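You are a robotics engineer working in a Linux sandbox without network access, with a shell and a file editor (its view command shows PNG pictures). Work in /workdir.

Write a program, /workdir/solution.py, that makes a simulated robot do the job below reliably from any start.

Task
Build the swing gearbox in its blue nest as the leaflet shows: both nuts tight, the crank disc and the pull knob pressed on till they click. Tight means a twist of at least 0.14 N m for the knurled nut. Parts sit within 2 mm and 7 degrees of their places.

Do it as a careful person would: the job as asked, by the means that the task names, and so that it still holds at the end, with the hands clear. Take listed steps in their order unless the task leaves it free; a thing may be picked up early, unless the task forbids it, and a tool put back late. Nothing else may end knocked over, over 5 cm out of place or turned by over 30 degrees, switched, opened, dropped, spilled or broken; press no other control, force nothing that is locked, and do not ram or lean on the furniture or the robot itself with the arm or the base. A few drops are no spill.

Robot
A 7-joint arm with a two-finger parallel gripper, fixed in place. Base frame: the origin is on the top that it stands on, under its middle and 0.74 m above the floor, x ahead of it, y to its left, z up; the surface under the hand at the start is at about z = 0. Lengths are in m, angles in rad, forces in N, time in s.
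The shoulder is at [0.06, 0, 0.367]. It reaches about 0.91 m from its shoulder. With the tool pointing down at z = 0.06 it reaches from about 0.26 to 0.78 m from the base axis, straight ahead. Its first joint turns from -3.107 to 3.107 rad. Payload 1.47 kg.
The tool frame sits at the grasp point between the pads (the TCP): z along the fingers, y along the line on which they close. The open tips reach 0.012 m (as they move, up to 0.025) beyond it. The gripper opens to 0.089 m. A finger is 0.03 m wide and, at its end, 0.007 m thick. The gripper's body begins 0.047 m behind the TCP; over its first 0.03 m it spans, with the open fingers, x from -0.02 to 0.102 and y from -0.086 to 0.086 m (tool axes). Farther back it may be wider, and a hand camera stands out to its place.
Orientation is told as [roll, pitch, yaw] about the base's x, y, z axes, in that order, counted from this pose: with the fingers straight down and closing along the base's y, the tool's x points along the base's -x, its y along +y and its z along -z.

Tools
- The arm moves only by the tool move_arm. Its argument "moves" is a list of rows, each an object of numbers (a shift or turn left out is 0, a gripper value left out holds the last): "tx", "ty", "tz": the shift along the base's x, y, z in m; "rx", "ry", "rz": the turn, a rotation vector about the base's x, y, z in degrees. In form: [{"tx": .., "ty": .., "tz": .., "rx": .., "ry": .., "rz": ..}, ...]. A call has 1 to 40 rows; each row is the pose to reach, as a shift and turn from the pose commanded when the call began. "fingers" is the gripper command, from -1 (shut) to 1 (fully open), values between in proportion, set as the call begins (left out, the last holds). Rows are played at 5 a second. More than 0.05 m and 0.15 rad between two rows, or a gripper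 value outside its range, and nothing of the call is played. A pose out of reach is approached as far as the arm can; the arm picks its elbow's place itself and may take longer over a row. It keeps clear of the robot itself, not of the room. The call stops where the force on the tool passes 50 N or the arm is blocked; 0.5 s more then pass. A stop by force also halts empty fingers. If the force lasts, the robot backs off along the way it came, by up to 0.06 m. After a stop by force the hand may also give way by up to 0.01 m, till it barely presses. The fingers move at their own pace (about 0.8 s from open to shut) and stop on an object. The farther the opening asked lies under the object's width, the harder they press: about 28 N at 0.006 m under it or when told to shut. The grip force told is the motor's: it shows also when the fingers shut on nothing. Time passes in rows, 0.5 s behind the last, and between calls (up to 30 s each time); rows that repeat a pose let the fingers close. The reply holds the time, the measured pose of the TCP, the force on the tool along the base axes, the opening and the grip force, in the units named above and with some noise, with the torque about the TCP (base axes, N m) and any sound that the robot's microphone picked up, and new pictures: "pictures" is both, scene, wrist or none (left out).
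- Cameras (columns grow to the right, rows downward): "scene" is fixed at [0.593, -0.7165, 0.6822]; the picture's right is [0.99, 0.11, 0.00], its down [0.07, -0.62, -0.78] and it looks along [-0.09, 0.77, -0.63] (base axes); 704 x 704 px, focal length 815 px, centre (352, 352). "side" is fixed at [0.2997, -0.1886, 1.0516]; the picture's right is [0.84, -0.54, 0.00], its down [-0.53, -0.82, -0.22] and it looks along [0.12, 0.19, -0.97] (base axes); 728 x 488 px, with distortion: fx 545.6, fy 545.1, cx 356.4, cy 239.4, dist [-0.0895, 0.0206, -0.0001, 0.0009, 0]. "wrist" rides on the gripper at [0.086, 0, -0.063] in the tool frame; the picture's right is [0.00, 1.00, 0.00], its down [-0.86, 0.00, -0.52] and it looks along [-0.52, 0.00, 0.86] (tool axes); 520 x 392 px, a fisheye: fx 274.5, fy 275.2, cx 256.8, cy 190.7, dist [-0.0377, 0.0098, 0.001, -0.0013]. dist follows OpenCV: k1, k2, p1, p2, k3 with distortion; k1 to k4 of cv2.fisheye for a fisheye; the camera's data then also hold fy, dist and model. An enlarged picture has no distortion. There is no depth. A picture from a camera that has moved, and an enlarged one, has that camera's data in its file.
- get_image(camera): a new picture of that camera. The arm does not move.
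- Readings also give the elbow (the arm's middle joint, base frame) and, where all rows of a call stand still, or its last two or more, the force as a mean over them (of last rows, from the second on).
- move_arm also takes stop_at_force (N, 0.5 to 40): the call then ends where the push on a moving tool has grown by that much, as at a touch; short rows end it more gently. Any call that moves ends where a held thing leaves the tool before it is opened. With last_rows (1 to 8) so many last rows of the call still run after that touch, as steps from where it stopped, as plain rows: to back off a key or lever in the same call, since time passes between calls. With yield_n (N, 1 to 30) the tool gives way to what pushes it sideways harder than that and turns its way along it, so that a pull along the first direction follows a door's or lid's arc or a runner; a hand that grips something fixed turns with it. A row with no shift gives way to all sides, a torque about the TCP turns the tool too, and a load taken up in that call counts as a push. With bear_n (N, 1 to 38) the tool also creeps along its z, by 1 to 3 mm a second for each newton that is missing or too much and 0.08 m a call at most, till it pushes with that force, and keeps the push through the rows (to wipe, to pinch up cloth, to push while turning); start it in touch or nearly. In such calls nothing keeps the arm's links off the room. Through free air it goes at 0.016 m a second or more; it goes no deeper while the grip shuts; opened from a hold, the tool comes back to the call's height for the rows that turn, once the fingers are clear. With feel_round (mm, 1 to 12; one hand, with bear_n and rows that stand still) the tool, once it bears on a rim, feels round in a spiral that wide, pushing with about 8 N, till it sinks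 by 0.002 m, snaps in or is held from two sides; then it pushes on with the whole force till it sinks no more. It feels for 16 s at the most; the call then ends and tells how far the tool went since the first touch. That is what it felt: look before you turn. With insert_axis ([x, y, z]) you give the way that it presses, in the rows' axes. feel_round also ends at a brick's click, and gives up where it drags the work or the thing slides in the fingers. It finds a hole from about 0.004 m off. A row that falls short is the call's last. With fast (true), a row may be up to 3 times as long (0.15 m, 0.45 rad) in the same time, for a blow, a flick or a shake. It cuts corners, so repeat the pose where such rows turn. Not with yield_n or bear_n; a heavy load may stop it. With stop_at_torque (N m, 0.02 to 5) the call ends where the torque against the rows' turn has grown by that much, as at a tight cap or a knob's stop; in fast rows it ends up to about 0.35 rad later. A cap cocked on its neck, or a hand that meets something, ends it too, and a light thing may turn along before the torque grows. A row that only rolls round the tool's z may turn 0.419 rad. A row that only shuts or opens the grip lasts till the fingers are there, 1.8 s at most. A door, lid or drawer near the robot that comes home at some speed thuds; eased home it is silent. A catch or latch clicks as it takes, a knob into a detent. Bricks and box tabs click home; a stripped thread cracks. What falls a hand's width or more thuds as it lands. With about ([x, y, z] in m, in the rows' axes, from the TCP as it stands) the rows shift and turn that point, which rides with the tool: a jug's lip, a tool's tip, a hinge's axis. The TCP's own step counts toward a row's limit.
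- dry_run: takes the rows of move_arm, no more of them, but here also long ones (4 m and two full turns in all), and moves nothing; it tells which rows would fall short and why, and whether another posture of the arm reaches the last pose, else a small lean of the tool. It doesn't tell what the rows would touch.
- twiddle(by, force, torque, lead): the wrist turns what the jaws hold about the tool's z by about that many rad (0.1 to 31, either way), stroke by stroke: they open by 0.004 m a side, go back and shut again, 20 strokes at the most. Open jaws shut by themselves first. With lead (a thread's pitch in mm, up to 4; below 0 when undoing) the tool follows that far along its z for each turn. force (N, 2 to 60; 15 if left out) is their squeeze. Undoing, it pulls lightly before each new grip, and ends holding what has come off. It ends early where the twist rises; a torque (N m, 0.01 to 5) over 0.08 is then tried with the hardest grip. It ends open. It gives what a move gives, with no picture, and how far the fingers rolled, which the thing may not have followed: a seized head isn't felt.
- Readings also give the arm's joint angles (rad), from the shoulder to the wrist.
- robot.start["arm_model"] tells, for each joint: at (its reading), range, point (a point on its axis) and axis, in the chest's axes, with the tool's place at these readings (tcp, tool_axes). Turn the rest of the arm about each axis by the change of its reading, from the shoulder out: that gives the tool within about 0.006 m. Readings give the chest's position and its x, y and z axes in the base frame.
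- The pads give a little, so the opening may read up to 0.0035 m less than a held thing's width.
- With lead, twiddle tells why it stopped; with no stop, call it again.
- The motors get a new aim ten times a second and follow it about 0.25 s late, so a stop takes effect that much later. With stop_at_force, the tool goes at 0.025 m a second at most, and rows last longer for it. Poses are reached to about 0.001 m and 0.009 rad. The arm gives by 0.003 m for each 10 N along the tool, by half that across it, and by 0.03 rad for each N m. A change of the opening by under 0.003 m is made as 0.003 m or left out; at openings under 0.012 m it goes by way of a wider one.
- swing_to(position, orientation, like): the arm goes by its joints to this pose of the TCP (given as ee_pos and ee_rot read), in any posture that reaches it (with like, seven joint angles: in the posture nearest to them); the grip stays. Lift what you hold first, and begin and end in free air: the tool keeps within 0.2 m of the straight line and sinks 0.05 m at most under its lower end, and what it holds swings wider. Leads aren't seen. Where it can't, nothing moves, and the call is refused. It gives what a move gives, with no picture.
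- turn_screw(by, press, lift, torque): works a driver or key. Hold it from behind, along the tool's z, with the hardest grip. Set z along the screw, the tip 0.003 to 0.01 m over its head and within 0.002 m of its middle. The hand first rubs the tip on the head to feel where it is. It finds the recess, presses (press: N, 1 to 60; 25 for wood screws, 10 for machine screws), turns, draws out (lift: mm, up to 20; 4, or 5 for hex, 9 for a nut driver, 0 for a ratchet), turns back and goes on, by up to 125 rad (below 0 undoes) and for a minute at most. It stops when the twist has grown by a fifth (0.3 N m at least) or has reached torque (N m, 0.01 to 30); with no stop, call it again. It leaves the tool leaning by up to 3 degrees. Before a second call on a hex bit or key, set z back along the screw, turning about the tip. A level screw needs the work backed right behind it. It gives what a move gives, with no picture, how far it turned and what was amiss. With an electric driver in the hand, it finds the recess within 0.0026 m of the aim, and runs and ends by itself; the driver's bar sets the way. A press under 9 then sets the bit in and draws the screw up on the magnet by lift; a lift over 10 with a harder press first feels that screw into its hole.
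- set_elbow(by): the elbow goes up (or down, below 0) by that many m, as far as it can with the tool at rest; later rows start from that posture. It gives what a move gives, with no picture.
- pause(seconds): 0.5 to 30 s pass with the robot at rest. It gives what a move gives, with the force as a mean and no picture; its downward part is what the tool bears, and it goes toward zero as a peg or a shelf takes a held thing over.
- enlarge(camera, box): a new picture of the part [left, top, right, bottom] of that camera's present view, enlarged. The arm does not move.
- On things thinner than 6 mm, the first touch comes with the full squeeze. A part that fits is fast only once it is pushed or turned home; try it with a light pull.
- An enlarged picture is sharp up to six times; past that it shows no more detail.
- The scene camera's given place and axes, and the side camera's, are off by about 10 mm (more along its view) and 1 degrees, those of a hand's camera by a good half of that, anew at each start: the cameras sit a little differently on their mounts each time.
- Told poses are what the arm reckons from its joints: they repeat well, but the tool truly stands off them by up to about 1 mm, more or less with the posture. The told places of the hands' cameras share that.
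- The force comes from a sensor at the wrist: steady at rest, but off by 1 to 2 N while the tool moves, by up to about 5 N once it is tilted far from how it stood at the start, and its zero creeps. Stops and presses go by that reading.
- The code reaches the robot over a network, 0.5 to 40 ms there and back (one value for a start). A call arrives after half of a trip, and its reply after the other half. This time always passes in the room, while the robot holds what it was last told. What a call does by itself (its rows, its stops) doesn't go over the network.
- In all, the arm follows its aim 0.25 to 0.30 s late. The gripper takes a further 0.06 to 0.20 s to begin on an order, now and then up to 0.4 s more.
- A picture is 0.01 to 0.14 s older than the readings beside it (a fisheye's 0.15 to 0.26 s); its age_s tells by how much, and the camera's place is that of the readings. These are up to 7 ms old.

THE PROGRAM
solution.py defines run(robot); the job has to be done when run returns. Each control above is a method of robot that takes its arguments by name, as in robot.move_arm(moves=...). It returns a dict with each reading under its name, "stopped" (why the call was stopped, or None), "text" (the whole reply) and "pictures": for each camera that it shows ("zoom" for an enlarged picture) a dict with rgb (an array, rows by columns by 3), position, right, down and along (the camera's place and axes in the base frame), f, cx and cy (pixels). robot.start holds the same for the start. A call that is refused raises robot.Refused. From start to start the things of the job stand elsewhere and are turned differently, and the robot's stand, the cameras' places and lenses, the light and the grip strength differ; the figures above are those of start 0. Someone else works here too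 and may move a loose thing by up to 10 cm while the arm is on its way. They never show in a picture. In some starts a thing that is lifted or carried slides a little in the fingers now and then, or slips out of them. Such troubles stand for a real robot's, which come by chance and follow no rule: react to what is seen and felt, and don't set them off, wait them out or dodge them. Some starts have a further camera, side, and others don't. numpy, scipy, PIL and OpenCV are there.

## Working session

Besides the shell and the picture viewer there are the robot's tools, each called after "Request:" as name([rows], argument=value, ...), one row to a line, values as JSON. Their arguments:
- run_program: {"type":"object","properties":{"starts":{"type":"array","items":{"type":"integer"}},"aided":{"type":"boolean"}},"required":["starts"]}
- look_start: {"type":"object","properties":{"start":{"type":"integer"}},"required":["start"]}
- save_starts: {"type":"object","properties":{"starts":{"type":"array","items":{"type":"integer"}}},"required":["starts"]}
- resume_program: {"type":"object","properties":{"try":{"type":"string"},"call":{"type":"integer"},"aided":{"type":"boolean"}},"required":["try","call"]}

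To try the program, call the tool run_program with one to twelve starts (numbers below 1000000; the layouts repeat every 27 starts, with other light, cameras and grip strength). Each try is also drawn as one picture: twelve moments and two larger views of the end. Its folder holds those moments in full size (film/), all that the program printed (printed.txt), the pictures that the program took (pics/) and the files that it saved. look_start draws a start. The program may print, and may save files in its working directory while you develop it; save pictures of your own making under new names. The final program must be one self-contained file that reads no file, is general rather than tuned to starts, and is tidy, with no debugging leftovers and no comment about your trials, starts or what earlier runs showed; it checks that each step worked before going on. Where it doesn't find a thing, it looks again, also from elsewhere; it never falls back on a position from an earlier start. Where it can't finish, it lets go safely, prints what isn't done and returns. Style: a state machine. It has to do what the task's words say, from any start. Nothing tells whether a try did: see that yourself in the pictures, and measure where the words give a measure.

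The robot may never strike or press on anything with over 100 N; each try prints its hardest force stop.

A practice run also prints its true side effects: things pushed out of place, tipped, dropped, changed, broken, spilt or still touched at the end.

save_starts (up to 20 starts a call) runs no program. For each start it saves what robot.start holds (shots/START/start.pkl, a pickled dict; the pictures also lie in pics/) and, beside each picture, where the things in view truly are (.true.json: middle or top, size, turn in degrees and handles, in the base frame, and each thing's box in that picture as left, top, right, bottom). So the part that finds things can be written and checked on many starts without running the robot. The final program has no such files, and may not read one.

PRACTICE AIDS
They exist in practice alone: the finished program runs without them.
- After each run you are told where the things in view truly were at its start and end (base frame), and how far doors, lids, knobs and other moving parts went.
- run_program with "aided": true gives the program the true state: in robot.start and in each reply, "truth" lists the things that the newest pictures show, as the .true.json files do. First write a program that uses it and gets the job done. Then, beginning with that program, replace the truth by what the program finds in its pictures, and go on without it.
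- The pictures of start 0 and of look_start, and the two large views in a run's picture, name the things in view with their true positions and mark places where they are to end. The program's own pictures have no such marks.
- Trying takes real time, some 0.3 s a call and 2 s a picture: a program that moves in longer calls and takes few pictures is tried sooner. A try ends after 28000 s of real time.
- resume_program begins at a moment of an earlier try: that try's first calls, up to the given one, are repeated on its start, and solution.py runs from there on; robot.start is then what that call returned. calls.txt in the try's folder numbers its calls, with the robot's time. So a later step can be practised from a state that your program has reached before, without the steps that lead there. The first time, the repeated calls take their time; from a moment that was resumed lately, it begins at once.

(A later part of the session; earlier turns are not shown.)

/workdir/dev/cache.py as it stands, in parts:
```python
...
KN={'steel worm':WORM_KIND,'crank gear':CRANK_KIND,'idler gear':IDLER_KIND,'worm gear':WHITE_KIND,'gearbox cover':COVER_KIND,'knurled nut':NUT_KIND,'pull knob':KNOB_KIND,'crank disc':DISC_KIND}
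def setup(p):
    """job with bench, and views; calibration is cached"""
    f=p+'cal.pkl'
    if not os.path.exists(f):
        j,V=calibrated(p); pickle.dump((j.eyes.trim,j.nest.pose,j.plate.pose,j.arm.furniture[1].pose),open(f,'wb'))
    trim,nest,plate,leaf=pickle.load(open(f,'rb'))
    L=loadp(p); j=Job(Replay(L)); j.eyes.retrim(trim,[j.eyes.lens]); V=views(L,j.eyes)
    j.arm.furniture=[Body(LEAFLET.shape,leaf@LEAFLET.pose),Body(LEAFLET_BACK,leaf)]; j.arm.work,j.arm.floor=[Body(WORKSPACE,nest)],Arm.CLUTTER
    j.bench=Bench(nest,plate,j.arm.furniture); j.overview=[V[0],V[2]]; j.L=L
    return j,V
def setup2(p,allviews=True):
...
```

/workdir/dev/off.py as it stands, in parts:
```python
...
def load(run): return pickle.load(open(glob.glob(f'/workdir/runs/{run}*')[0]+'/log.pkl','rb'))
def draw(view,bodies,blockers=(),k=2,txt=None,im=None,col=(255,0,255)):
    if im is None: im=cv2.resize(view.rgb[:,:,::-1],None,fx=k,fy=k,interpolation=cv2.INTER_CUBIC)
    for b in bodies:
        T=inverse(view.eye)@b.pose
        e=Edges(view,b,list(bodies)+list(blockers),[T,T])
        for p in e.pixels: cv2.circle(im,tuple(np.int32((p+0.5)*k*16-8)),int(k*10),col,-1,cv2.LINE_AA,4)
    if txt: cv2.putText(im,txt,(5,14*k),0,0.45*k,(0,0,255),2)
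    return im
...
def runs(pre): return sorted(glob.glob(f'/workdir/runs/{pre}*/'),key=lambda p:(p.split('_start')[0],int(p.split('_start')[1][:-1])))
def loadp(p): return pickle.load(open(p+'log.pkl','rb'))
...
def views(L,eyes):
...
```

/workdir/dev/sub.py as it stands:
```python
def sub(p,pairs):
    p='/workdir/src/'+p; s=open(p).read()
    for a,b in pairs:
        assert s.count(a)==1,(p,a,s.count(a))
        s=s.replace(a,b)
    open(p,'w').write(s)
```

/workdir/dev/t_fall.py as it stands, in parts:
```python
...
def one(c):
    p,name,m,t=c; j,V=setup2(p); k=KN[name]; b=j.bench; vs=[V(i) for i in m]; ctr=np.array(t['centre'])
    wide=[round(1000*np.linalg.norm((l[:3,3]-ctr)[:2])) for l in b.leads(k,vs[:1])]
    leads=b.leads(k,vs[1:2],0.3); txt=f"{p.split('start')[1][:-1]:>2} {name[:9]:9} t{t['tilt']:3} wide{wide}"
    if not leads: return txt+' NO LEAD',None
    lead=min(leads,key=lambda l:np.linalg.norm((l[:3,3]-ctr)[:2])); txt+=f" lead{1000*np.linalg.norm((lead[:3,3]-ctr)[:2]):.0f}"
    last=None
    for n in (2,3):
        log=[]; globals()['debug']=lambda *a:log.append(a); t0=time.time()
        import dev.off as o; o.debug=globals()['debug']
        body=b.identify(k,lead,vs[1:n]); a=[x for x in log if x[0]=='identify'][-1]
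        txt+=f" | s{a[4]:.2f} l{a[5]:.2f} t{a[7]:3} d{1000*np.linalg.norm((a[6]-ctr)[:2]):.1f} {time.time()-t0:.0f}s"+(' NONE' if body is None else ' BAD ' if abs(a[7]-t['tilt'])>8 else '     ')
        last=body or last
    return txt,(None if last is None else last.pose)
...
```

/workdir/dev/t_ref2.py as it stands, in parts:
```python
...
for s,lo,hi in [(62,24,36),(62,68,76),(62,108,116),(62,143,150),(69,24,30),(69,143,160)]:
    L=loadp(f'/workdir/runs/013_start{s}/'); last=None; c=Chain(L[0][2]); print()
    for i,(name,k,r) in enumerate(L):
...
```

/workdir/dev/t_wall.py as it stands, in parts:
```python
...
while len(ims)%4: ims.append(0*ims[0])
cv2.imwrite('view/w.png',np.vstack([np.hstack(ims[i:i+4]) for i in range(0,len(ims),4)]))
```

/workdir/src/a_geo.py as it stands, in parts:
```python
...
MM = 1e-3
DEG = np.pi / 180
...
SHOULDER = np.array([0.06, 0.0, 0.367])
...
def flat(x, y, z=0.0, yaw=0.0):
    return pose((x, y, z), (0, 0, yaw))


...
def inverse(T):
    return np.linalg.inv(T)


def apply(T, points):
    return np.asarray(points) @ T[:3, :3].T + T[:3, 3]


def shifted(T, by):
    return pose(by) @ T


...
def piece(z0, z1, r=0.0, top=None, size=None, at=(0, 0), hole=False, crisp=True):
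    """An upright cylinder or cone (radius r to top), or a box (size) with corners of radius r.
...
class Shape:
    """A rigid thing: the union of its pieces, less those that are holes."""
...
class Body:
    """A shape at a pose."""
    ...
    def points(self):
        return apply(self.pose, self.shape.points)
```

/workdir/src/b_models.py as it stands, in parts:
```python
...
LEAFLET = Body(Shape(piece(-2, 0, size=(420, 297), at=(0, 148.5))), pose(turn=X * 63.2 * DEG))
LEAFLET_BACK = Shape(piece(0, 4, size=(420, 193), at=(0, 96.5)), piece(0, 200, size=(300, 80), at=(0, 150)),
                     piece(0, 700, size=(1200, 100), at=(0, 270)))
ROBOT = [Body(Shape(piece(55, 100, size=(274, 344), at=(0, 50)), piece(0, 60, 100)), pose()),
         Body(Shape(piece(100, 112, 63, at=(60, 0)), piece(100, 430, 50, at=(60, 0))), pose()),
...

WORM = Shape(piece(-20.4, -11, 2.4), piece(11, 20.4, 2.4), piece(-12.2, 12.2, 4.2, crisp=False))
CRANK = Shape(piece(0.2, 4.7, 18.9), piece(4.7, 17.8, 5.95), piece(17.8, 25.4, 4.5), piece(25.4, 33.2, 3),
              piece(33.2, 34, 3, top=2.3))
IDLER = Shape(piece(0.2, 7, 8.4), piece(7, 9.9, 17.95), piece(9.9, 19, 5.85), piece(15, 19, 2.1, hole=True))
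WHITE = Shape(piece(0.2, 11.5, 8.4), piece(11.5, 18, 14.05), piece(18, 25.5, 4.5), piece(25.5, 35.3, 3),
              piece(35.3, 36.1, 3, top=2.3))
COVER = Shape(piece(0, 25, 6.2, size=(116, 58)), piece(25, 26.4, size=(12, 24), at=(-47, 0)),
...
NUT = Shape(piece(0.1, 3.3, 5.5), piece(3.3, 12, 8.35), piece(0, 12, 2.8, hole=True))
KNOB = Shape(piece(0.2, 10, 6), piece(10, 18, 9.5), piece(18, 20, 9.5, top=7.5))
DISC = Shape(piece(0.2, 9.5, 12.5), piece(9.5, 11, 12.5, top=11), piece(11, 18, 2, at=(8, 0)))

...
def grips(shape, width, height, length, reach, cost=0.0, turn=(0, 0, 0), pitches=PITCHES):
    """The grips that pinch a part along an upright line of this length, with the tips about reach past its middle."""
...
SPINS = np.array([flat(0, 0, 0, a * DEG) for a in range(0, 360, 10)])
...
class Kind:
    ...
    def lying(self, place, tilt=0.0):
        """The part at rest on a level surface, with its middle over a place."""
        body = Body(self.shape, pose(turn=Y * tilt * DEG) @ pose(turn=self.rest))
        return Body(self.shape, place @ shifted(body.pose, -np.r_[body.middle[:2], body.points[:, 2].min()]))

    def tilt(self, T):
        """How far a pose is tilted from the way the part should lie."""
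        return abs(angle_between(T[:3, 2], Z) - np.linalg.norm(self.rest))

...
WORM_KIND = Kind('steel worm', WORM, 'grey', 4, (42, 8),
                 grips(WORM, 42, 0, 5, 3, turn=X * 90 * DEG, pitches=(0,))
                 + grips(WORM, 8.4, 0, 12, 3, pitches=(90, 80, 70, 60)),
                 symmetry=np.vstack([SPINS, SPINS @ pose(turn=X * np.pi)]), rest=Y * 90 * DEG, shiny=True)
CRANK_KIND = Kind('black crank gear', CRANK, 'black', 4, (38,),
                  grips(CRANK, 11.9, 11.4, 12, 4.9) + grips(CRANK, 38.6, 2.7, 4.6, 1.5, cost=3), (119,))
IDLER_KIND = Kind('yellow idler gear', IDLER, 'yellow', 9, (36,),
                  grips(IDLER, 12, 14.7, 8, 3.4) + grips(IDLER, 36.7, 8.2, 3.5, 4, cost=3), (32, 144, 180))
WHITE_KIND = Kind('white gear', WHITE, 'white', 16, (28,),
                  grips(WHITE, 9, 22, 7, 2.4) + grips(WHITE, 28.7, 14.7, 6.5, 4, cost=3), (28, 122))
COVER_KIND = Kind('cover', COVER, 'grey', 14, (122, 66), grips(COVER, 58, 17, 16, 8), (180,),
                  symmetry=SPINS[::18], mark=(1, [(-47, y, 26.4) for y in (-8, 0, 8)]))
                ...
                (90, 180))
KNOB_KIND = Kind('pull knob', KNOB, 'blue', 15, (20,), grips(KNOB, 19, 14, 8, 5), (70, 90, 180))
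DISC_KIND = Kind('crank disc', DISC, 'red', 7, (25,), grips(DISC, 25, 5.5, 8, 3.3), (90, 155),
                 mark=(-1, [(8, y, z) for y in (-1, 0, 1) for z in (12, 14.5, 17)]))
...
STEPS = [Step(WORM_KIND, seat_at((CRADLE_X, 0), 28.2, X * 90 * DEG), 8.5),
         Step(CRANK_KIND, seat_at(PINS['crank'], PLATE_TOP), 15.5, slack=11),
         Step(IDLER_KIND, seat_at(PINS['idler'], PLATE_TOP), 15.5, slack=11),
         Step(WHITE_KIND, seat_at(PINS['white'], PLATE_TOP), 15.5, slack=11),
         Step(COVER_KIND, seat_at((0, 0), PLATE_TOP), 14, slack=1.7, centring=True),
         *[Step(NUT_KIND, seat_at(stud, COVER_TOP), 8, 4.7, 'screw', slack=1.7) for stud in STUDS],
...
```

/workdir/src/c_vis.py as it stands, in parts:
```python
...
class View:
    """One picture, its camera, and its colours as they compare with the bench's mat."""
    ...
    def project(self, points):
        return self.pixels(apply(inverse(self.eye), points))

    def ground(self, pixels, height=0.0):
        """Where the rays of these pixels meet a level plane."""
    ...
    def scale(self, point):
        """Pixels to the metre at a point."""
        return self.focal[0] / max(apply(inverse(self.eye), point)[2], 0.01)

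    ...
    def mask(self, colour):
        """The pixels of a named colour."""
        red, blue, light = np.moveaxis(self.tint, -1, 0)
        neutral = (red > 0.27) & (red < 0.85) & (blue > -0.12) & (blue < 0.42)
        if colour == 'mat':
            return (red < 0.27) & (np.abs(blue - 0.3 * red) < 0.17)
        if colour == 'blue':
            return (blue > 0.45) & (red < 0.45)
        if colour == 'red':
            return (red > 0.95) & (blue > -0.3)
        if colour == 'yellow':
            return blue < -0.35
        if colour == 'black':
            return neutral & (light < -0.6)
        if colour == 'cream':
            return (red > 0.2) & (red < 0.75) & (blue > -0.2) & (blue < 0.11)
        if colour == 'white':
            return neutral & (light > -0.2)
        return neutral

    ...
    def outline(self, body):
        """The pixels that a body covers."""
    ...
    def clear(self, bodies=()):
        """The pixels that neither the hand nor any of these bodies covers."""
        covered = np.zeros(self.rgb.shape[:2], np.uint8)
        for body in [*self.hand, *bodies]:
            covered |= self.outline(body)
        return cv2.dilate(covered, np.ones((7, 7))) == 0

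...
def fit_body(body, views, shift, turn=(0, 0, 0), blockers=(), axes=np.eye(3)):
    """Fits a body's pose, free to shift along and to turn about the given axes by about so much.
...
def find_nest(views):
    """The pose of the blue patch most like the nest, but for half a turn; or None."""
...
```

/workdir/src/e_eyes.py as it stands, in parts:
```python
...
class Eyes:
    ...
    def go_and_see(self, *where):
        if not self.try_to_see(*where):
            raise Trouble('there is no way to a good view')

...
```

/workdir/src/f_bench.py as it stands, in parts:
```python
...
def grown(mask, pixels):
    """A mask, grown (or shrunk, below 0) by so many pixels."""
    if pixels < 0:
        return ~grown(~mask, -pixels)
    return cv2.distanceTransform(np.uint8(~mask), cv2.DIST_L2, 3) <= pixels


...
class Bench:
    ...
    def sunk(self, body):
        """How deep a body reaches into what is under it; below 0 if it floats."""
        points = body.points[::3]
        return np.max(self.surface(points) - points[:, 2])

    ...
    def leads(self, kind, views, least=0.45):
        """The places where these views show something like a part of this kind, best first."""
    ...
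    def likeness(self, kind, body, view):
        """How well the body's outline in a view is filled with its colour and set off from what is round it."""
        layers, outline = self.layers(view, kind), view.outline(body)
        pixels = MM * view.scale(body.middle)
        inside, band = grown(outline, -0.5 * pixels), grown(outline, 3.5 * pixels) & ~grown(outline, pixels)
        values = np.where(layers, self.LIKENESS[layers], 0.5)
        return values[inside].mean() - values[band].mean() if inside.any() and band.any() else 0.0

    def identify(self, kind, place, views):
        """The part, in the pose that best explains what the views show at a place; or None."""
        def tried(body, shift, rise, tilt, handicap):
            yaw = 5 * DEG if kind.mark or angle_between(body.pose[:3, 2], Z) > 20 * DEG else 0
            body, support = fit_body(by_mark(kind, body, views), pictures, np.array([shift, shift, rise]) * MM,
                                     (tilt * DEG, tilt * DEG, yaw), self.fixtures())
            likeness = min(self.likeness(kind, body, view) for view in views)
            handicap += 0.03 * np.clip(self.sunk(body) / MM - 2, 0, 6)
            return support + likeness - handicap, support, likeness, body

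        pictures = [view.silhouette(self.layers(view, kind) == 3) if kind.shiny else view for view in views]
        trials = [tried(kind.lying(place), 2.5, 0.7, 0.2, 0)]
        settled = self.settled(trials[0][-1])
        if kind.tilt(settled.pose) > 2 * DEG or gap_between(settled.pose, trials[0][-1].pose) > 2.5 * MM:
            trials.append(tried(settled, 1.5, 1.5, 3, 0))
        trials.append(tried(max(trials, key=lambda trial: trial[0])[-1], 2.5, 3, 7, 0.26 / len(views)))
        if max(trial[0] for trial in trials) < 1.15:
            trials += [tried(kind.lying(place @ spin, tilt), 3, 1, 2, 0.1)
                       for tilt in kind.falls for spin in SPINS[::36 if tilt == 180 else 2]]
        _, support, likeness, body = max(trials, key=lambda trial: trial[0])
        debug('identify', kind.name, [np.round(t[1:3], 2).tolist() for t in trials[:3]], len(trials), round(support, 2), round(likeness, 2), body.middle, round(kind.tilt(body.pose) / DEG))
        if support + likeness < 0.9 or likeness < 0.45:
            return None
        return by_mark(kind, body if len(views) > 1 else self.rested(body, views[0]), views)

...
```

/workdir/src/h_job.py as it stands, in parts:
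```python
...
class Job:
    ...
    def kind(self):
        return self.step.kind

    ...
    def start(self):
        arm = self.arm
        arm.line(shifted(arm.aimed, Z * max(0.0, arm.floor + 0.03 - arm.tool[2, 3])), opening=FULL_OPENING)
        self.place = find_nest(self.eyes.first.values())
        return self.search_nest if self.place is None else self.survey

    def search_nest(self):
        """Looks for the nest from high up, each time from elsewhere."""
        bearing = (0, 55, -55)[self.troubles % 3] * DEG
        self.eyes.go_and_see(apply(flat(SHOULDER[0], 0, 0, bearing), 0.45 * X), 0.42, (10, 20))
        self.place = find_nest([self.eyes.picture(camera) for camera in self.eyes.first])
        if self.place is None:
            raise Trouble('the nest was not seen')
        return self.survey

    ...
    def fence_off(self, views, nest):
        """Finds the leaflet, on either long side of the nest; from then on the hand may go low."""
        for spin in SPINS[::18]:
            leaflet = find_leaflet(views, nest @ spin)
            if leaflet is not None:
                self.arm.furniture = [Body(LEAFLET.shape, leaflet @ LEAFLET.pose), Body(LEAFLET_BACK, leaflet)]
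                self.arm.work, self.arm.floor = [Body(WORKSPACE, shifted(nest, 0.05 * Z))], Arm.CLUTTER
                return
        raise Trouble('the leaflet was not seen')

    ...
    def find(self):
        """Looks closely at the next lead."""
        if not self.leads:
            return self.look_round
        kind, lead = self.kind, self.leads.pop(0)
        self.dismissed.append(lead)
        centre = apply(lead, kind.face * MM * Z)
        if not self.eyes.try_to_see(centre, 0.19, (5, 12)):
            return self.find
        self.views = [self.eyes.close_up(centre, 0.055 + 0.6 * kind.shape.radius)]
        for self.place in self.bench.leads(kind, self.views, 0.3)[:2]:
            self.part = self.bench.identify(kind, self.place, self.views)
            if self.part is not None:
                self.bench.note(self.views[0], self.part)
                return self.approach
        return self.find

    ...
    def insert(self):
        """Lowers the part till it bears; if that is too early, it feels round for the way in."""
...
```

```bash
cd /workdir && cat > dev/t_blk.py <<'E'
from dev.cache import *
F=pickle.load(open('dev/fall.pkl','rb'))
items=[(c[0],c[2][1:],T) for c,T in F if c[1]=='crank gear' and T is not None]+[(R('017_start1'),[16,20],flat(0.0065,0.28))]
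for p in runs('015'):
    L=loadp(p); ids=[i for i,(n,k,r) in enumerate(L) if n=='enlarge' and any(t['name']=='crank gear' and t['centre'][2]<0.026 for t in r['truth']) and np.linalg.norm(np.array([t['centre'] for t in r['truth'] if t['name']=='crank gear'][0][:2])-r['pictures']['zoom']['position'][:2])<0.13 and i>25][-3:-1]
    if ids: t=[t for t in L[ids[0]][2]['truth'] if t['name']=='crank gear'][0]; items.append((p,ids,flat(*t['centre'][:2],t['centre'][2]-0.017)))
for p,ids,T in items:
    j,V=setup2(p)
    for i in ids:
        v=V(i); b,s=fit_body(Body(CRANK,T),[v],np.array([1.5,1.5,.5])*MM); o=v.outline(b); px=MM*v.scale(b.middle); c=v.clear()
        ins,band=grown(o,-px)&c,grown(o,4.5*px)&~grown(o,1.5*px)&c
        if ins.sum()<50: continue
        print(p[-12:],i,'s%.2f l%.2f'%(s,j.bench.likeness(CRANK_KIND,b,v)),'mat',v.mat,'in',*np.percentile(v.tint[ins],[10,50,90],0).T,'out',*np.percentile(v.tint[band],[5,50,90],0).T)
E
python -m dev.t_blk | sed 's/  */ /g'
```

```text
/017_start3/ 35 s0.64 l0.52 mat [-0.57 -0.19 4.99] in [0.14 0.33 0.49] [0.05 0.13 0.21] [-1.2 -1.07 -0.76] out [-0.07 0.04 0.1 ] [-0.02 0.01 0.03] [-1.08 -0.34 -0.09]
/017_start3/ 38 s0.53 l0.30 mat [-0.53 -0.18 4.75] in [0.18 0.24 0.36] [0.07 0.11 0.16] [-1.23 -1.08 -1. ] out [-0.09 0.03 0.07] [-0.03 0.01 0.02] [-0.69 0.03 0.16]
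/017_start3/ 41 s0.38 l0.87 mat [-0.57 -0.19 4.84] in [0.27 0.34 0.4 ] [0.1 0.13 0.17] [-1.23 -1.15 -1.08] out [-0.08 0.01 0.07] [-0.02 0. 0.02] [-0.72 -0.12 -0.03]
/017_start5/ 38 s0.56 l0.96 mat [-0.49 -0.23 4.64] in [0.48 0.52 0.53] [0.19 0.21 0.23] [-0.95 -0.75 -0.63] out [-0.04 0.01 0.04] [-0.01 0. 0.01] [-0.47 -0.13 -0.07]
/017_start5/ 41 s0.68 l0.57 mat [-0.41 -0.2 4.77] in [0.31 0.44 0.45] [0.13 0.19 0.2 ] [-1.49 -0.44 -0.23] out [-0.06 0.02 0.08] [-0.03 0.01 0.03] [-0.68 -0.09 0.05]
/017_start5/ 44 s0.66 l0.86 mat [-0.49 -0.23 4.86] in [0.29 0.51 0.53] [0.12 0.2 0.22] [-1.39 -0.82 -0.62] out [-0.07 -0.01 0.04] [-0.02 -0. 0.01] [-0.62 -0.06 0. ]
017_start12/ 34 s0.66 l0.69 mat [-0.53 -0.19 4.92] in [0.43 0.49 0.51] [0.17 0.2 0.21] [-1.17 -0.58 -0.42] out [-0.02 0.03 0.05] [-0.01 0.01 0.02] [-0.58 -0.12 -0.01]
017_start12/ 37 s0.68 l0.78 mat [-0.52 -0.18 4.92] in [0.32 0.47 0.49] [0.13 0.19 0.21] [-1.61 -0.99 -0.41] out [-0.05 0. 0.06] [-0.03 0. 0.02] [-0.72 -0.13 0.01]
017_start12/ 40 s0.71 l0.52 mat [-0.47 -0.17 4.97] in [0.18 0.44 0.45] [0.09 0.17 0.19] [-1.76 -0.17 -0.09] out [-0.04 0.02 0.06] [-0.02 0. 0.02] [-0.48 -0.09 0.12]
017_start14/ 37 s0.60 l0.96 mat [-0.63 -0.17 4.49] in [0.35 0.38 0.52] [0.16 0.19 0.21] [-0.96 -0.81 -0.76] out [-0.04 0.02 0.07] [-0.01 0.01 0.02] [-0.77 -0.18 -0.04]
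017_start14/ 44 s0.57 l0.88 mat [-0.62 -0.17 4.48] in [0.43 0.48 0.5 ] [0.18 0.21 0.23] [-0.98 -0.7 -0.66] out [-0.03 0.03 0.53] [-0.01 0.01 0.18] [-1.13 -0.04 0.17]
017_start14/ 47 s0.57 l0.88 mat [-0.62 -0.17 4.49] in [0.43 0.48 0.5 ] [0.18 0.21 0.23] [-0.98 -0.7 -0.66] out [-0.02 0.03 0.53] [-0.01 0.01 0.18] [-1.12 -0.04 0.17]
017_start22/ 37 s0.44 l0.92 mat [-0.55 -0.2 4.38] in [0.49 0.52 0.54] [0.18 0.21 0.23] [-1. -0.69 -0.6 ] out [-0.05 -0.01 0.03] [-0.02 -0. 0.01] [-0.53 -0.1 -0.02]
017_start22/ 46 s0.60 l0.95 mat [-0.53 -0.19 4.57] in [0.44 0.49 0.51] [0.16 0.2 0.22] [-1.19 -0.87 -0.69] out [-0.06 -0.02 0.01] [-0.03 -0. 0.01] [-0.62 -0.1 0.04]
017_start22/ 50 s0.60 l0.87 mat [-0.58 -0.2 4.61] in [0.41 0.54 0.56] [0.17 0.21 0.24] [-1.1 -0.74 -0.59] out [-0.05 -0.01 0.06] [-0.01 0. 0.01] [-0.36 -0.06 0.01]
017_start26/ 36 s0.68 l0.64 mat [-0.48 -0.24 4.83] in [0.22 0.43 0.5 ] [0.06 0.18 0.23] [-1.02 -0.89 -0.71] out [-0.07 -0. 0.07] [-0.02 0. 0.02] [-0.63 -0.31 -0.03]
017_start26/ 39 s0.57 l0.43 mat [-0.44 -0.23 4.57] in [0.12 0.21 0.45] [0.04 0.09 0.2 ] [-1.1 -0.9 -0.79] out [-0.1 0.01 0.1 ] [-0.04 0. 0.04] [-0.87 -0.1 0.02]
017_start26/ 42 s0.59 l0.90 mat [-0.49 -0.24 4.6 ] in [0.42 0.5 0.52] [0.15 0.2 0.22] [-1.2 -0.93 -0.53] out [-0.06 -0.01 0.04] [-0.03 -0. 0.01] [-1.13 -0.28 -0. ]
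/017_start1/ 16 s0.62 l0.57 mat [-0.51 -0.19 4.37] in [0.45 0.51 0.52] [0.17 0.2 0.21] [-1.1 -0.4 -0.22] out [0. 0.03 0.07] [-0. 0.01 0.02] [-0.32 0.02 0.09]
/017_start1/ 20 s0.66 l0.45 mat [-0.44 -0.17 4.52] in [0.14 0.44 0.45] [0.06 0.18 0.2 ] [-1.69 -0.24 0.11] out [-0.02 0.03 0.1 ] [-0.02 0.01 0.03] [-0.39 0.08 0.18]
015_start58/ 38 s0.46 l0.50 mat [-0.5 -0.2 4.53] in [0.47 0.49 0.51] [0.18 0.2 0.21] [-0.65 -0.38 -0.22] out [-0.02 0.04 0.08] [-0.01 0.01 0.03] [-0.27 -0.04 0.11]
015_start58/ 42 s0.52 l0.82 mat [-0.48 -0.2 4.63] in [0.36 0.46 0.49] [0.15 0.19 0.22] [-1.24 -0.92 -0.73] out [-0.07 -0.01 0.03] [-0.03 -0.01 0.01] [-0.39 -0.18 0.07]
015_start61/ 62 s0.43 l0.69 mat [-0.52 -0.24 4.69] in [0.49 0.51 0.52] [0.17 0.2 0.22] [-0.86 -0.58 -0.48] out [-0.01 0.03 0.08] [-0.01 0.01 0.02] [-0.49 -0.13 -0.02]
015_start62/ 44 s0.47 l0.61 mat [-0.5 -0.25 4.73] in [0.48 0.51 0.53] [0.18 0.2 0.23] [-0.76 -0.56 -0.45] out [-0.01 0.02 0.05] [-0.01 0.01 0.02] [-0.32 -0.05 0.02]
015_start64/ 42 s0.56 l0.83 mat [-0.58 -0.22 4.64] in [0.51 0.54 0.56] [0.2 0.23 0.25] [-0.84 -0.64 -0.56] out [-0.02 0.58 0.59] [-0.01 0.09 0.1 ] [-0.42 0.45 0.54]
015_start67/ 46 s0.46 l0.61 mat [-0.56 -0.21 4.6 ] in [0.49 0.52 0.53] [0.19 0.21 0.23] [-0.76 -0.53 -0.39] out [-0.01 0.03 0.08] [-0.01 0.01 0.03] [-0.29 -0.11 0.01]
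015_start68/ 92 s0.37 l0.91 mat [-0.53 -0.19 4.8 ] in [0.52 0.54 0.55] [0.17 0.21 0.23] [-0.94 -0.75 -0.62] out [-0.03 0.05 0.58] [-0.01 0.01 0.1 ] [-0.45 -0.02 0.51]
015_start68/ 96 s0.23 l0.76 mat [-0.54 -0.2 4.71] in [0.24 0.55 0.56] [0.07 0.21 0.24] [-1.02 -0.74 -0.38] out [-0.05 0.03 0.59] [-0.01 0.01 0.1 ] [-0.52 0.01 0.38]
015_start69/ 43 s0.51 l0.72 mat [-0.57 -0.24 4.44] in [0.48 0.52 0.55] [0.18 0.21 0.24] [-0.84 -0.61 -0.52] out [-0.05 -0.01 0.04] [-0.02 -0. 0.02] [-0.22 -0.03 0.03]
015_start75/ 39 s0.63 l0.74 mat [-0.53 -0.19 4.9 ] in [0.46 0.52 0.53] [0.18 0.2 0.21] [-0.88 -0.62 -0.52] out [-0.02 0.01 0.04] [-0.01 0. 0.01] [-0.25 -0.06 -0. ]
```

```bash
cd /workdir && python - <<'E'
import sys; sys.path.insert(0,'dev')
from sub import sub
sub('b_models.py',[
('''WORM = Shape(''','''

def mouth(r):
    """The rim of the bore in a part's underside."""
    return piece(0.2, 0.3, r)


WORM = Shape('''),
("              piece(33.2, 34, 3, top=2.3))","              piece(33.2, 34, 3, top=2.3), mouth(2.3))"),
("IDLER = Shape(piece(0.2, 7, 8.4), piece(7, 9.9, 17.95), piece(9.9, 19, 5.85), piece(15, 19, 2.1, hole=True))",
 "IDLER = Shape(piece(0.2, 7, 6.6), piece(7, 9.9, 17.95), piece(9.9, 19, 5.85), piece(15, 19, 2.1, hole=True),\n              mouth(2.3))"),
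("              piece(35.3, 36.1, 3, top=2.3))","              piece(35.3, 36.1, 3, top=2.3), mouth(2.3))"),
("piece(18, 20, 9.5, top=7.5))","piece(18, 20, 9.5, top=7.5), mouth(3.3))"),
("piece(11, 18, 2, at=(8, 0)))","piece(11, 18, 2, at=(8, 0)), mouth(3.3))"),
("cost=3), (119,))","cost=3), (90, 119))"),
("(32, 144, 180))","(32, 90, 143, 180))"),
("(28, 122))","(62, 90, 122))"),
("(90, 155),","(90, -157),"),
('''ROBOT = [''','''WALLS = Shape(piece(0, 1500, size=(200, 1600), at=(-700, 0)), piece(0, 1500, size=(1800, 200), at=(0, 500)))
ROBOT = ['''),
('''piece(0, 200, size=(300, 80), at=(0, 150)),
                     piece(0, 700, size=(1200, 100), at=(0, 270)))''','''piece(0, 200, size=(300, 80), at=(0, 150)))'''),
])
sub('h_job.py',[("Body(LEAFLET_BACK, leaflet)]","Body(LEAFLET_BACK, leaflet),\n                                      Body(WALLS, nest @ spin)]")])
sub('c_vis.py',[
("return (red < 0.27) & (np.abs(blue - 0.3 * red) < 0.17)","return (red < np.where(light < -0.7, 0.16, 0.27)) & (np.abs(blue - 0.3 * red) < 0.17)"),
("            return neutral & (light < -0.6)","            return (neutral & (light < -0.2)) | ((np.abs(red - 0.2) < 0.1) & (light < -0.7))"),
])
sub('f_bench.py',[
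("def identify(self, kind, place, views):","def identify(self, kind, place, views, disturbed=True):"),
("        if max(trial[0] for trial in trials) < 1.15:","        if disturbed or max(trial[0] for trial in trials) < 1.3:"),
])
E
sed -i 's/Body(LEAFLET_BACK,leaf)\]/Body(LEAFLET_BACK,leaf),Body(WALLS,nest)]/' dev/cache.py
sed -i 's/3, 1, 2, 0.1)/3, 1, 2, 0.02)/' src/f_bench.py
OMP_NUM_THREADS=1 OPENBLAS_NUM_THREADS=1 python -m dev.t_fall | grep -E "BAD|NONE|worm|idler|t180|crank g"
cat > dev/t_ov2.py <<'E'
from dev.cache import *
F=pickle.load(open('dev/fall.pkl','rb')); ims=[]
for a in sys.argv[1:]:
    s,n=a.split(':')
    c,T=[f for f in F if f[0][0].endswith(f'start{s}/') and n in f[0][1]][0]
    j,V=setup2(c[0]); vs=[V(i) for i in c[2][1:]]; k=KN[c[1]]
    b,sup=fit_body(Body(k.shape,T),vs,[1.5*MM]*3,[3*DEG]*3)
    for v in vs[1:]:
        bb,s1=fit_body(b,[v],[0.4*MM]*3)
        im=draw(v,[bb],k=2); ctr=v.project(bb.middle)*2; h=int(2*v.scale(bb.middle)*(k.shape.radius+0.001)); im=cv2.getRectSubPix(im,(2*h,2*h),tuple(map(float,ctr)))
        im=cv2.resize(im,(400,400),interpolation=cv2.INTER_AREA); cv2.putText(im,f'{a} s{s1:.2f} t{k.tilt(b.pose)/DEG:.0f}',(4,16),0,0.5,(0,0,255),1); ims.append(im)
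while len(ims)%4: ims.append(0*ims[0])
cv2.imwrite('view/w.png',np.vstack([np.hstack(ims[i:i+4]) for i in range(0,len(ims),4)]))
E
python -m dev.t_ov2 75:idler 1:worm 26:worm 22:knob 3:nut 12:nut 26:disc 1:disc
```

```text
22 crank dis t134 wide[4, 290] lead4 | s0.48 l0.83 t151 d2.0 3s BAD  | s0.35 l0.82 t161 d1.7 7s BAD 
 3 crank gea t119 wide[7, 384] lead9 | s0.64 l0.82 t119 d0.5 3s      | s0.30 l0.50 t121 d3.7 6s NONE
 5 crank gea t  0 wide[1] lead1 | s0.55 l0.98 t  0 d1.2 3s      | s0.61 l0.91 t  0 d1.4 7s     
12 crank gea t  0 wide[1] lead1 | s0.65 l0.99 t  0 d0.4 4s      | s0.67 l0.95 t  0 d0.9 7s     
14 crank gea t119 wide[7] lead9 | s0.60 l0.98 t120 d0.3 3s      | s0.58 l0.92 t120 d0.6 6s     
22 crank gea t  0 wide[2] lead2 | s0.43 l0.98 t  0 d0.9 4s      | s0.51 l0.96 t  0 d0.5 7s     
26 crank gea t119 wide[8] lead11 | s0.21 l0.53 t117 d15.0 3s NONE | s0.62 l0.72 t119 d0.6 7s     
 5 idler gea t  0 wide[4] lead3 | s0.70 l0.94 t  0 d1.4 5s      | s0.74 l0.85 t  0 d2.0 10s     
12 idler gea t  0 wide[1] lead1 | s0.67 l0.99 t  0 d0.3 5s      | s0.71 l0.96 t  0 d1.1 10s     
22 idler gea t  0 wide[2] lead2 | s0.65 l0.99 t  0 d1.3 5s      | s0.71 l0.92 t  0 d0.3 10s     
26 idler gea t  0 wide[2] lead0 | s0.72 l1.00 t  0 d0.8 5s      | s0.73 l0.97 t  0 d1.6 10s     
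75 idler gea t142 wide[4] lead3 | s0.56 l0.97 t143 d0.4 5s      | s0.56 l0.94 t143 d0.5 9s     
 3 knurled n t180 wide[0, 158, 155] lead0 | s0.72 l0.96 t  0 d0.5 1s BAD  | s0.70 l0.94 t178 d0.5 3s     
 1 worm gear t 90 wide[7, 688, 614, 240] lead5 | s0.69 l1.00 t 89 d1.0 5s      | s0.65 l1.00 t 89 d0.9 10s     
 5 worm gear t  0 wide[1, 139, 405] lead2 | s0.54 l0.98 t  0 d0.7 5s      | s0.59 l0.96 t  0 d0.1 10s     
12 worm gear t122 wide[4] lead4 | s0.65 l1.00 t122 d0.2 5s      | s0.71 l0.91 t123 d0.3 10s     
22 worm gear t122 wide[5, 334, 228] lead5 | s0.62 l1.00 t122 d1.4 5s      | s0.56 l0.90 t123 d0.9 10s     
26 worm gear t 61 wide[4] lead4 | s0.60 l1.00 t 60 d0.4 5s      | s0.59 l1.00 t 61 d0.7 10s     
```

View /workdir/view/w.png

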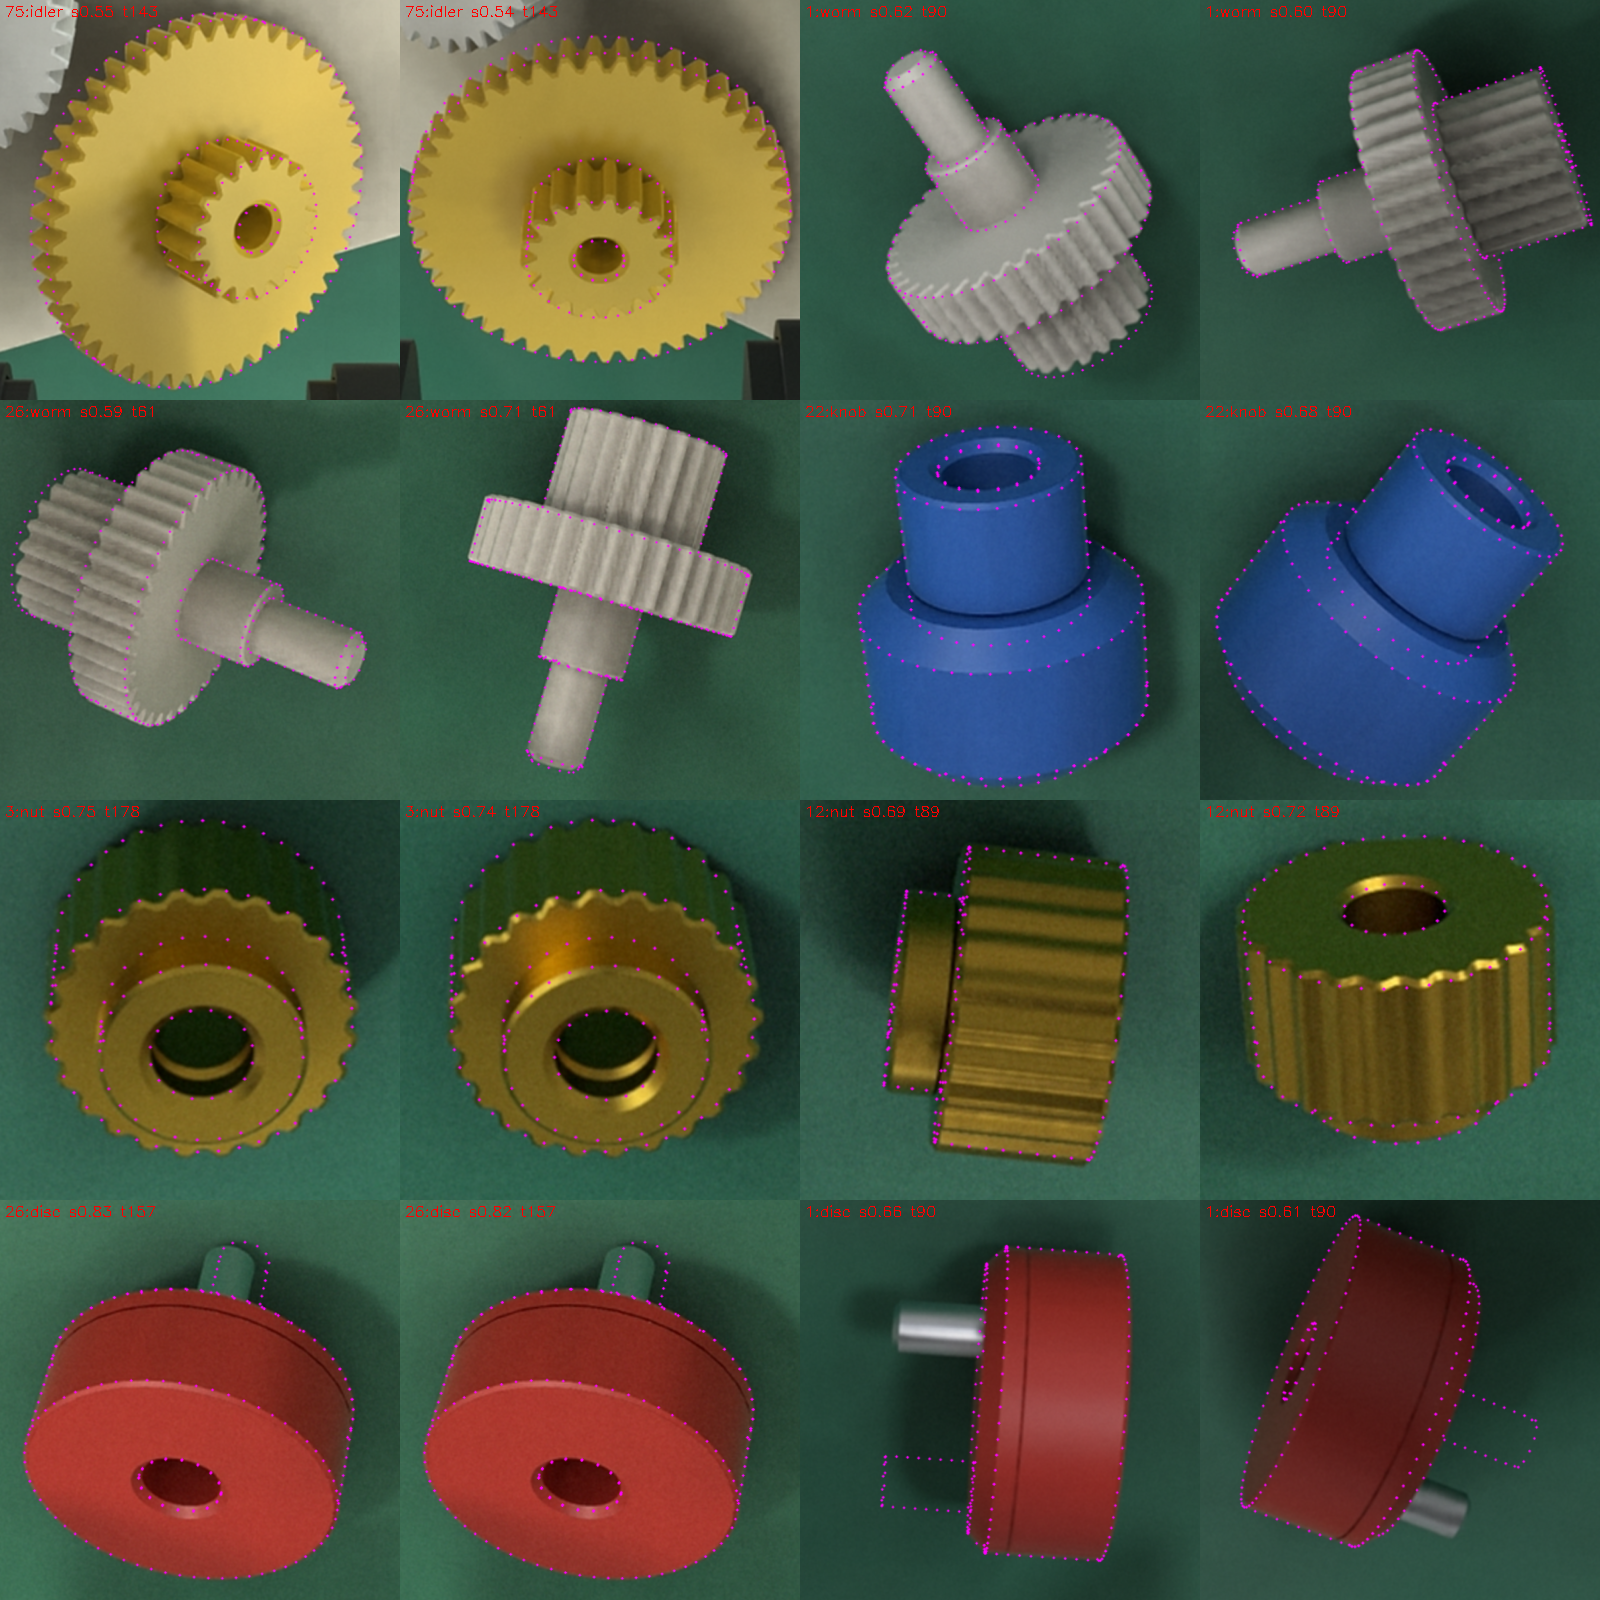

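```bash
cd /workdir && python - <<'E'
import sys; sys.path.insert(0,'dev')
from sub import sub
sub('b_models.py',[
("KNOB = Shape(piece(0.2, 10, 6), piece(10, 18, 9.5), piece(18, 20, 9.5, top=7.5), mouth(3.3))",
 "KNOB = Shape(piece(0.2, 9, 6), piece(9, 11, 7.5, top=9.5), piece(11, 18, 9.5), piece(18, 20, 9.5, top=7.5), mouth(3.3))"),
("grips(KNOB, 19, 14, 8, 5)","grips(KNOB, 19, 14.5, 7, 4.5)"),
("WHITE = Shape(piece(0.2, 11.5, 8.4)","WHITE = Shape(piece(0.2, 11.5, 8.25)"),
])
sub('f_bench.py',[
('''    def identify(self, kind, place, views, disturbed=True):
        """The part, in the pose that best explains what the views show at a place; or None."""
''','''    def identify(self, kind, place, views, disturbed):
        """The part, in the pose that best explains what the views show at a place; or None.

        Unless it has been disturbed, or fits badly, it is taken to be the right way up.
        """
'''),
('''            handicap += 0.03 * np.clip(self.sunk(body) / MM - 2, 0, 6)
            return support + likeness - handicap, support, likeness, body
''','''            handicap += 0.025 * len(views) * np.clip(self.sunk(body) / MM - 1.2, 0, 6)
            return support + likeness - handicap, support, likeness, body

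        def fallen(tilt, spin):
            body = kind.lying(place @ spin, tilt)
            bulk, seen = body.points.mean(0), views[0].project(apply(place, kind.face * MM * Z))
            return Body(body.shape, shifted(body.pose, 0 * Z if kind is COVER_KIND else views[0].ground(seen, bulk[2]) - bulk))
'''),
('''        trials.append(tried(max(trials, key=lambda trial: trial[0])[-1], 2.5, 3, 7, 0.26 / len(views)))
        if disturbed or max(trial[0] for trial in trials) < 1.3:
            trials += [tried(kind.lying(place @ spin, tilt), 3, 1, 2, 0.02)
                       for tilt in kind.falls for spin in SPINS[::36 if tilt == 180 else 2]]
''','''        if disturbed or max(trial[0] for trial in trials) < 1.2:
            trials += [tried(fallen(tilt, spin), 3, 1, 2, 0.02 if disturbed else 0.1)
                       for tilt in kind.falls for spin in SPINS[::36 if tilt == 180 else 2]]
        trials += [tried(trial[-1], 2.5, 3, 7, 0.26 / len(views))
                   for trial in sorted(trials, key=lambda trial: -trial[0])[:3]]
'''),
])
sub('h_job.py',[
("self.bench.identify(kind, self.place, self.views)\n            if self.part is not None","self.bench.identify(kind, self.place, self.views, self.troubles > 0)\n            if self.part is not None"),
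("self.bench.identify(kind, self.place, self.views)\n        if self.part is None","self.bench.identify(kind, self.place, self.views, self.troubles > 0)\n        if self.part is None"),
('''        """Looks for the nest from high up, each time from elsewhere."""
        bearing = (0, 55, -55)[self.troubles % 3] * DEG
        self.eyes.go_and_see(apply(flat(SHOULDER[0], 0, 0, bearing), 0.45 * X), 0.42, (10, 20))
''','''        """Looks for the nest from high over the middle of the mat, each time from another side."""
        scene = self.eyes.first['scene']
        mat = scene.ground(np.argwhere(scene.mask('mat'))[::50, ::-1])
        self.eyes.go_and_see(np.median(mat, 0), 0.42, (10, 20), apply(SPINS[self.troubles * 10 % 36], X))
'''),
])
E
sed -i 's/b.identify(k,lead,vs\[1:n\])/b.identify(k,lead,vs[1:n],True)/' dev/t_fall.py
OMP_NUM_THREADS=1 OPENBLAS_NUM_THREADS=1 python -m dev.t_fall | grep -E "BAD|NONE|knob|t180|crank g|disc"
python - <<'E'
from dev.off import *
for s in range(0,40):
    st=pickle.load(open(f'shots/{s}/start.pkl','rb')); V={n:View(p) for n,p in st['pictures'].items()}; v=V['scene']
    m=np.median(v.ground(np.argwhere(v.mask('mat'))[::50,::-1]),0); n=find_nest(V.values())
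    print(s,apply(inverse(n),m)[:2] if n is not None else None,end='; ')
E
```

```text
 3 crank gea t119 wide[7, 384] lead9 | s0.65 l0.82 t119 d0.5 4s      | s0.60 l0.79 t120 d1.1 7s     
 5 crank gea t  0 wide[1] lead1 | s0.55 l0.98 t  0 d1.2 4s      | s0.61 l0.91 t  0 d1.4 8s     
12 crank gea t  0 wide[1] lead1 | s0.65 l0.99 t  0 d0.4 4s      | s0.67 l0.95 t  0 d0.9 7s     
14 crank gea t119 wide[7] lead9 | s0.61 l0.98 t120 d0.3 4s      | s0.59 l0.92 t120 d0.8 6s     
22 crank gea t  0 wide[2] lead2 | s0.43 l0.98 t  0 d0.9 4s      | s0.51 l0.96 t  0 d0.5 7s     
26 crank gea t119 wide[8] lead11 | s0.68 l0.98 t119 d0.4 4s      | s0.62 l0.72 t119 d0.6 7s     
 3 knurled n t180 wide[0, 158, 155] lead0 | s0.72 l0.96 t  0 d0.5 2s BAD  | s0.71 l0.95 t178 d0.5 3s     
 0 pull knob t 70 wide[1] lead2 | s0.61 l0.99 t 70 d0.8 4s      | s0.56 l0.97 t 70 d0.4 7s     
 1 pull knob t 74 wide[1] lead1 | s0.61 l0.99 t 74 d1.0 4s      | s0.49 l0.97 t 69 d0.9 7s     
 3 pull knob t 70 wide[2] lead2 | s0.61 l1.00 t 70 d0.4 4s      | s0.61 l0.98 t 70 d0.9 7s     
 5 pull knob t 90 wide[5] lead3 | s0.58 l0.96 t 89 d1.7 4s      | s0.60 l0.96 t 90 d1.1 7s     
14 pull knob t 90 wide[3] lead1 | s0.50 l0.97 t 67 d0.3 3s BAD  | s0.49 l0.96 t 85 d0.6 7s     
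22 pull knob t 90 wide[1] lead1 | s0.57 l1.00 t 91 d0.4 3s      | s0.55 l0.99 t 91 d0.6 7s     
26 pull knob t 90 wide[2] lead1 | s0.57 l0.96 t 91 d1.3 4s      | s0.54 l0.99 t 90 d0.0 7s     
0 [-0.15  0.13]; 1 [-0.15  0.04]; 2 [0.01 0.2 ]; 3 [ 0.16 -0.08]; 4 [0.07 0.12]; 5 [-0.16  0.09]; 6 [-0.23  0.09]; 7 [-0.2   0.07]; 8 [-0.16  0.04]; 9 [-0.08  0.05]; 10 [-0.17  0.08]; 11 [-0.27  0.06]; 12 [-0.21  0.1 ]; 13 [ 0.19 -0.13]; 14 [-0.22  0.12]; 15 [-0.13  0.12]; 16 [-0.11  0.08]; 17 [-0.19 -0.01]; 18 [-0.22  0.12]; 19 [0.08 0.11]; 20 [ 0.   -0.05]; 21 [-0.07  0.12]; 22 [-0.16  0.08]; 23 [-0.15  0.12]; 24 [-0.12  0.17]; 25 [-0.07  0.05]; 26 [0.04 0.15]; 27 [-0.13  0.11]; 28 [-0.1   0.08]; 29 [0.09 0.14]; 30 [ 0.16 -0.08]; 31 [0.08 0.14]; 32 [-0.13  0.09]; 33 [-0.21  0.11]; 34 [-0.19  0.05]; 35 [-0.16  0.03]; 36 [-0.17  0.09]; 37 [-0.18  0.09]; 38 [-0.27  0.05]; 39 [-0.18  0.07]; 
```

```bash
cd /workdir && python - <<'E'
import sys; sys.path.insert(0,'dev')
from sub import sub
sub('b_models.py',[
("KNOB = Shape(piece(0.2, 9, 6), piece(9, 11, 7.5, top=9.5), piece(11, 18, 9.5), piece(18, 20, 9.5, top=7.5), mouth(3.3))",
 "KNOB = Shape(piece(0.2, 8.8, 6), piece(8.8, 11, 7.5, top=9.5, crisp=False), piece(11, 18, 9.5),\n             piece(18, 20, 9.5, top=7.5), mouth(3.3))")])
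E
OMP_NUM_THREADS=1 OPENBLAS_NUM_THREADS=1 python -m dev.t_fall knob
cat > dev/t_reg.py <<'E'
# replays every identify of some runs: python -m dev.t_reg PREFIX [disturbed]
from dev.cache import *
from multiprocessing import Pool
import re, dev.off as o
TN={k.name:n for n,k in KN.items()}
def one(p):
    j,V=setup2(p); b=j.bench; out=[]; call=None; state=None; views=[]; done=-1
    for line in open(p+'debug.txt'):
        m=re.match(r'  #(\d+) enlarge',line)
        if m: call=int(m[1])
        if line.startswith('STATE'): state=line.split()[1]
        if line.startswith('STEP'):
            if done>=0: b.built.append(Body(STEPS[done].kind.shape,STEPS[done].seat))
            done+=1
        if line.startswith('identify'):
            k=STEPS[done].kind
            if state=='find':
                if views and views[0][0]==call: continue
                views=[(call,V(call))]; leads=b.leads(k,[views[0][1]],0.3)
            else: views.append((call,V(call)))
            ts=[t for t in views[-1][1].truth if t['name']==TN[k.name]]
            if not leads or not ts: out.append(f'{p[-12:]} {call} {k.name} no lead/truth {len(leads)} {len(ts)}'); continue
            log=[]; o.debug=lambda *a:log.append(a)
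            body=b.identify(k,leads[0],[v for _,v in views],len(sys.argv)>2); a=log[-1]
            t=min(ts,key=lambda t:np.linalg.norm(t['centre']-a[6])); d=(a[6]-t['centre'])/MM
            flag='NONE' if body is None else 'BAD' if abs(a[7]-t['tilt'])>5 and k is not WORM_KIND or np.linalg.norm(d[:2])>3 else 'weak' if a[4]+a[5]<1.25 else ''
            out.append(f"{p[-12:]} {call} {k.name} v{len(views)} n{a[3]} s{a[4]:.2f} l{a[5]:.2f} t{a[7]}/{t['tilt']} d{d} {flag}")
    return out
if __name__=='__main__':
    with Pool(2) as P: res=sum(P.map(one,[p for p in runs(sys.argv[1]) if os.path.exists(p+'cal.pkl')]),[])
    print(len(res)); print('\n'.join(r for r in res if not r.endswith('] ')))
E
export OMP_NUM_THREADS=1 OPENBLAS_NUM_THREADS=1; time python -m dev.t_reg 015
```

```text
 0 pull knob t 70 wide[1] lead2 | s0.71 l0.99 t 70 d0.8 3s      | s0.66 l0.97 t 70 d0.3 7s     
 1 pull knob t 74 wide[1] lead1 | s0.68 l1.00 t 74 d1.0 3s      | s0.63 l0.96 t 74 d0.8 7s     
 3 pull knob t 70 wide[2] lead2 | s0.68 l1.00 t 70 d0.4 3s      | s0.70 l0.99 t 70 d0.9 7s     
 5 pull knob t 90 wide[5] lead3 | s0.63 l1.00 t 92 d1.4 3s      | s0.65 l0.97 t 90 d1.1 7s     
14 pull knob t 90 wide[3] lead1 | s0.62 l0.99 t 88 d0.4 3s      | s0.62 l0.98 t 90 d0.4 7s     
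22 pull knob t 90 wide[1] lead1 | s0.70 l1.00 t 90 d0.4 3s      | s0.68 l0.99 t 91 d0.9 7s     
26 pull knob t 90 wide[2] lead1 | s0.51 l1.00 t 89 d0.3 3s      | s0.55 l0.99 t 90 d0.2 7s     
155
015_start62/ 232 knurled nut v2 n23 s0.40 l0.37 t87/0 d[-0.81  2.16  1.51] NONE
015_start68/ 92 black crank gear v1 n4 s0.46 l0.95 t6/12 d[-0.07 -2.22  0.53] BAD
015_start75/ 134 yellow idler gear v1 n59 s0.50 l0.49 t0/180 d[-0.91  0.39 -2.15] BAD
015_start75/ 137 yellow idler gear v2 n59 s0.49 l0.48 t0/180 d[-0.57 -0.23  1.53] BAD
015_start75/ 197 yellow idler gear no lead/truth 1 0
015_start75/ 200 yellow idler gear no lead/truth 1 0
real	1m10.003s
user	1m38.820s
sys	0m0.831s
```

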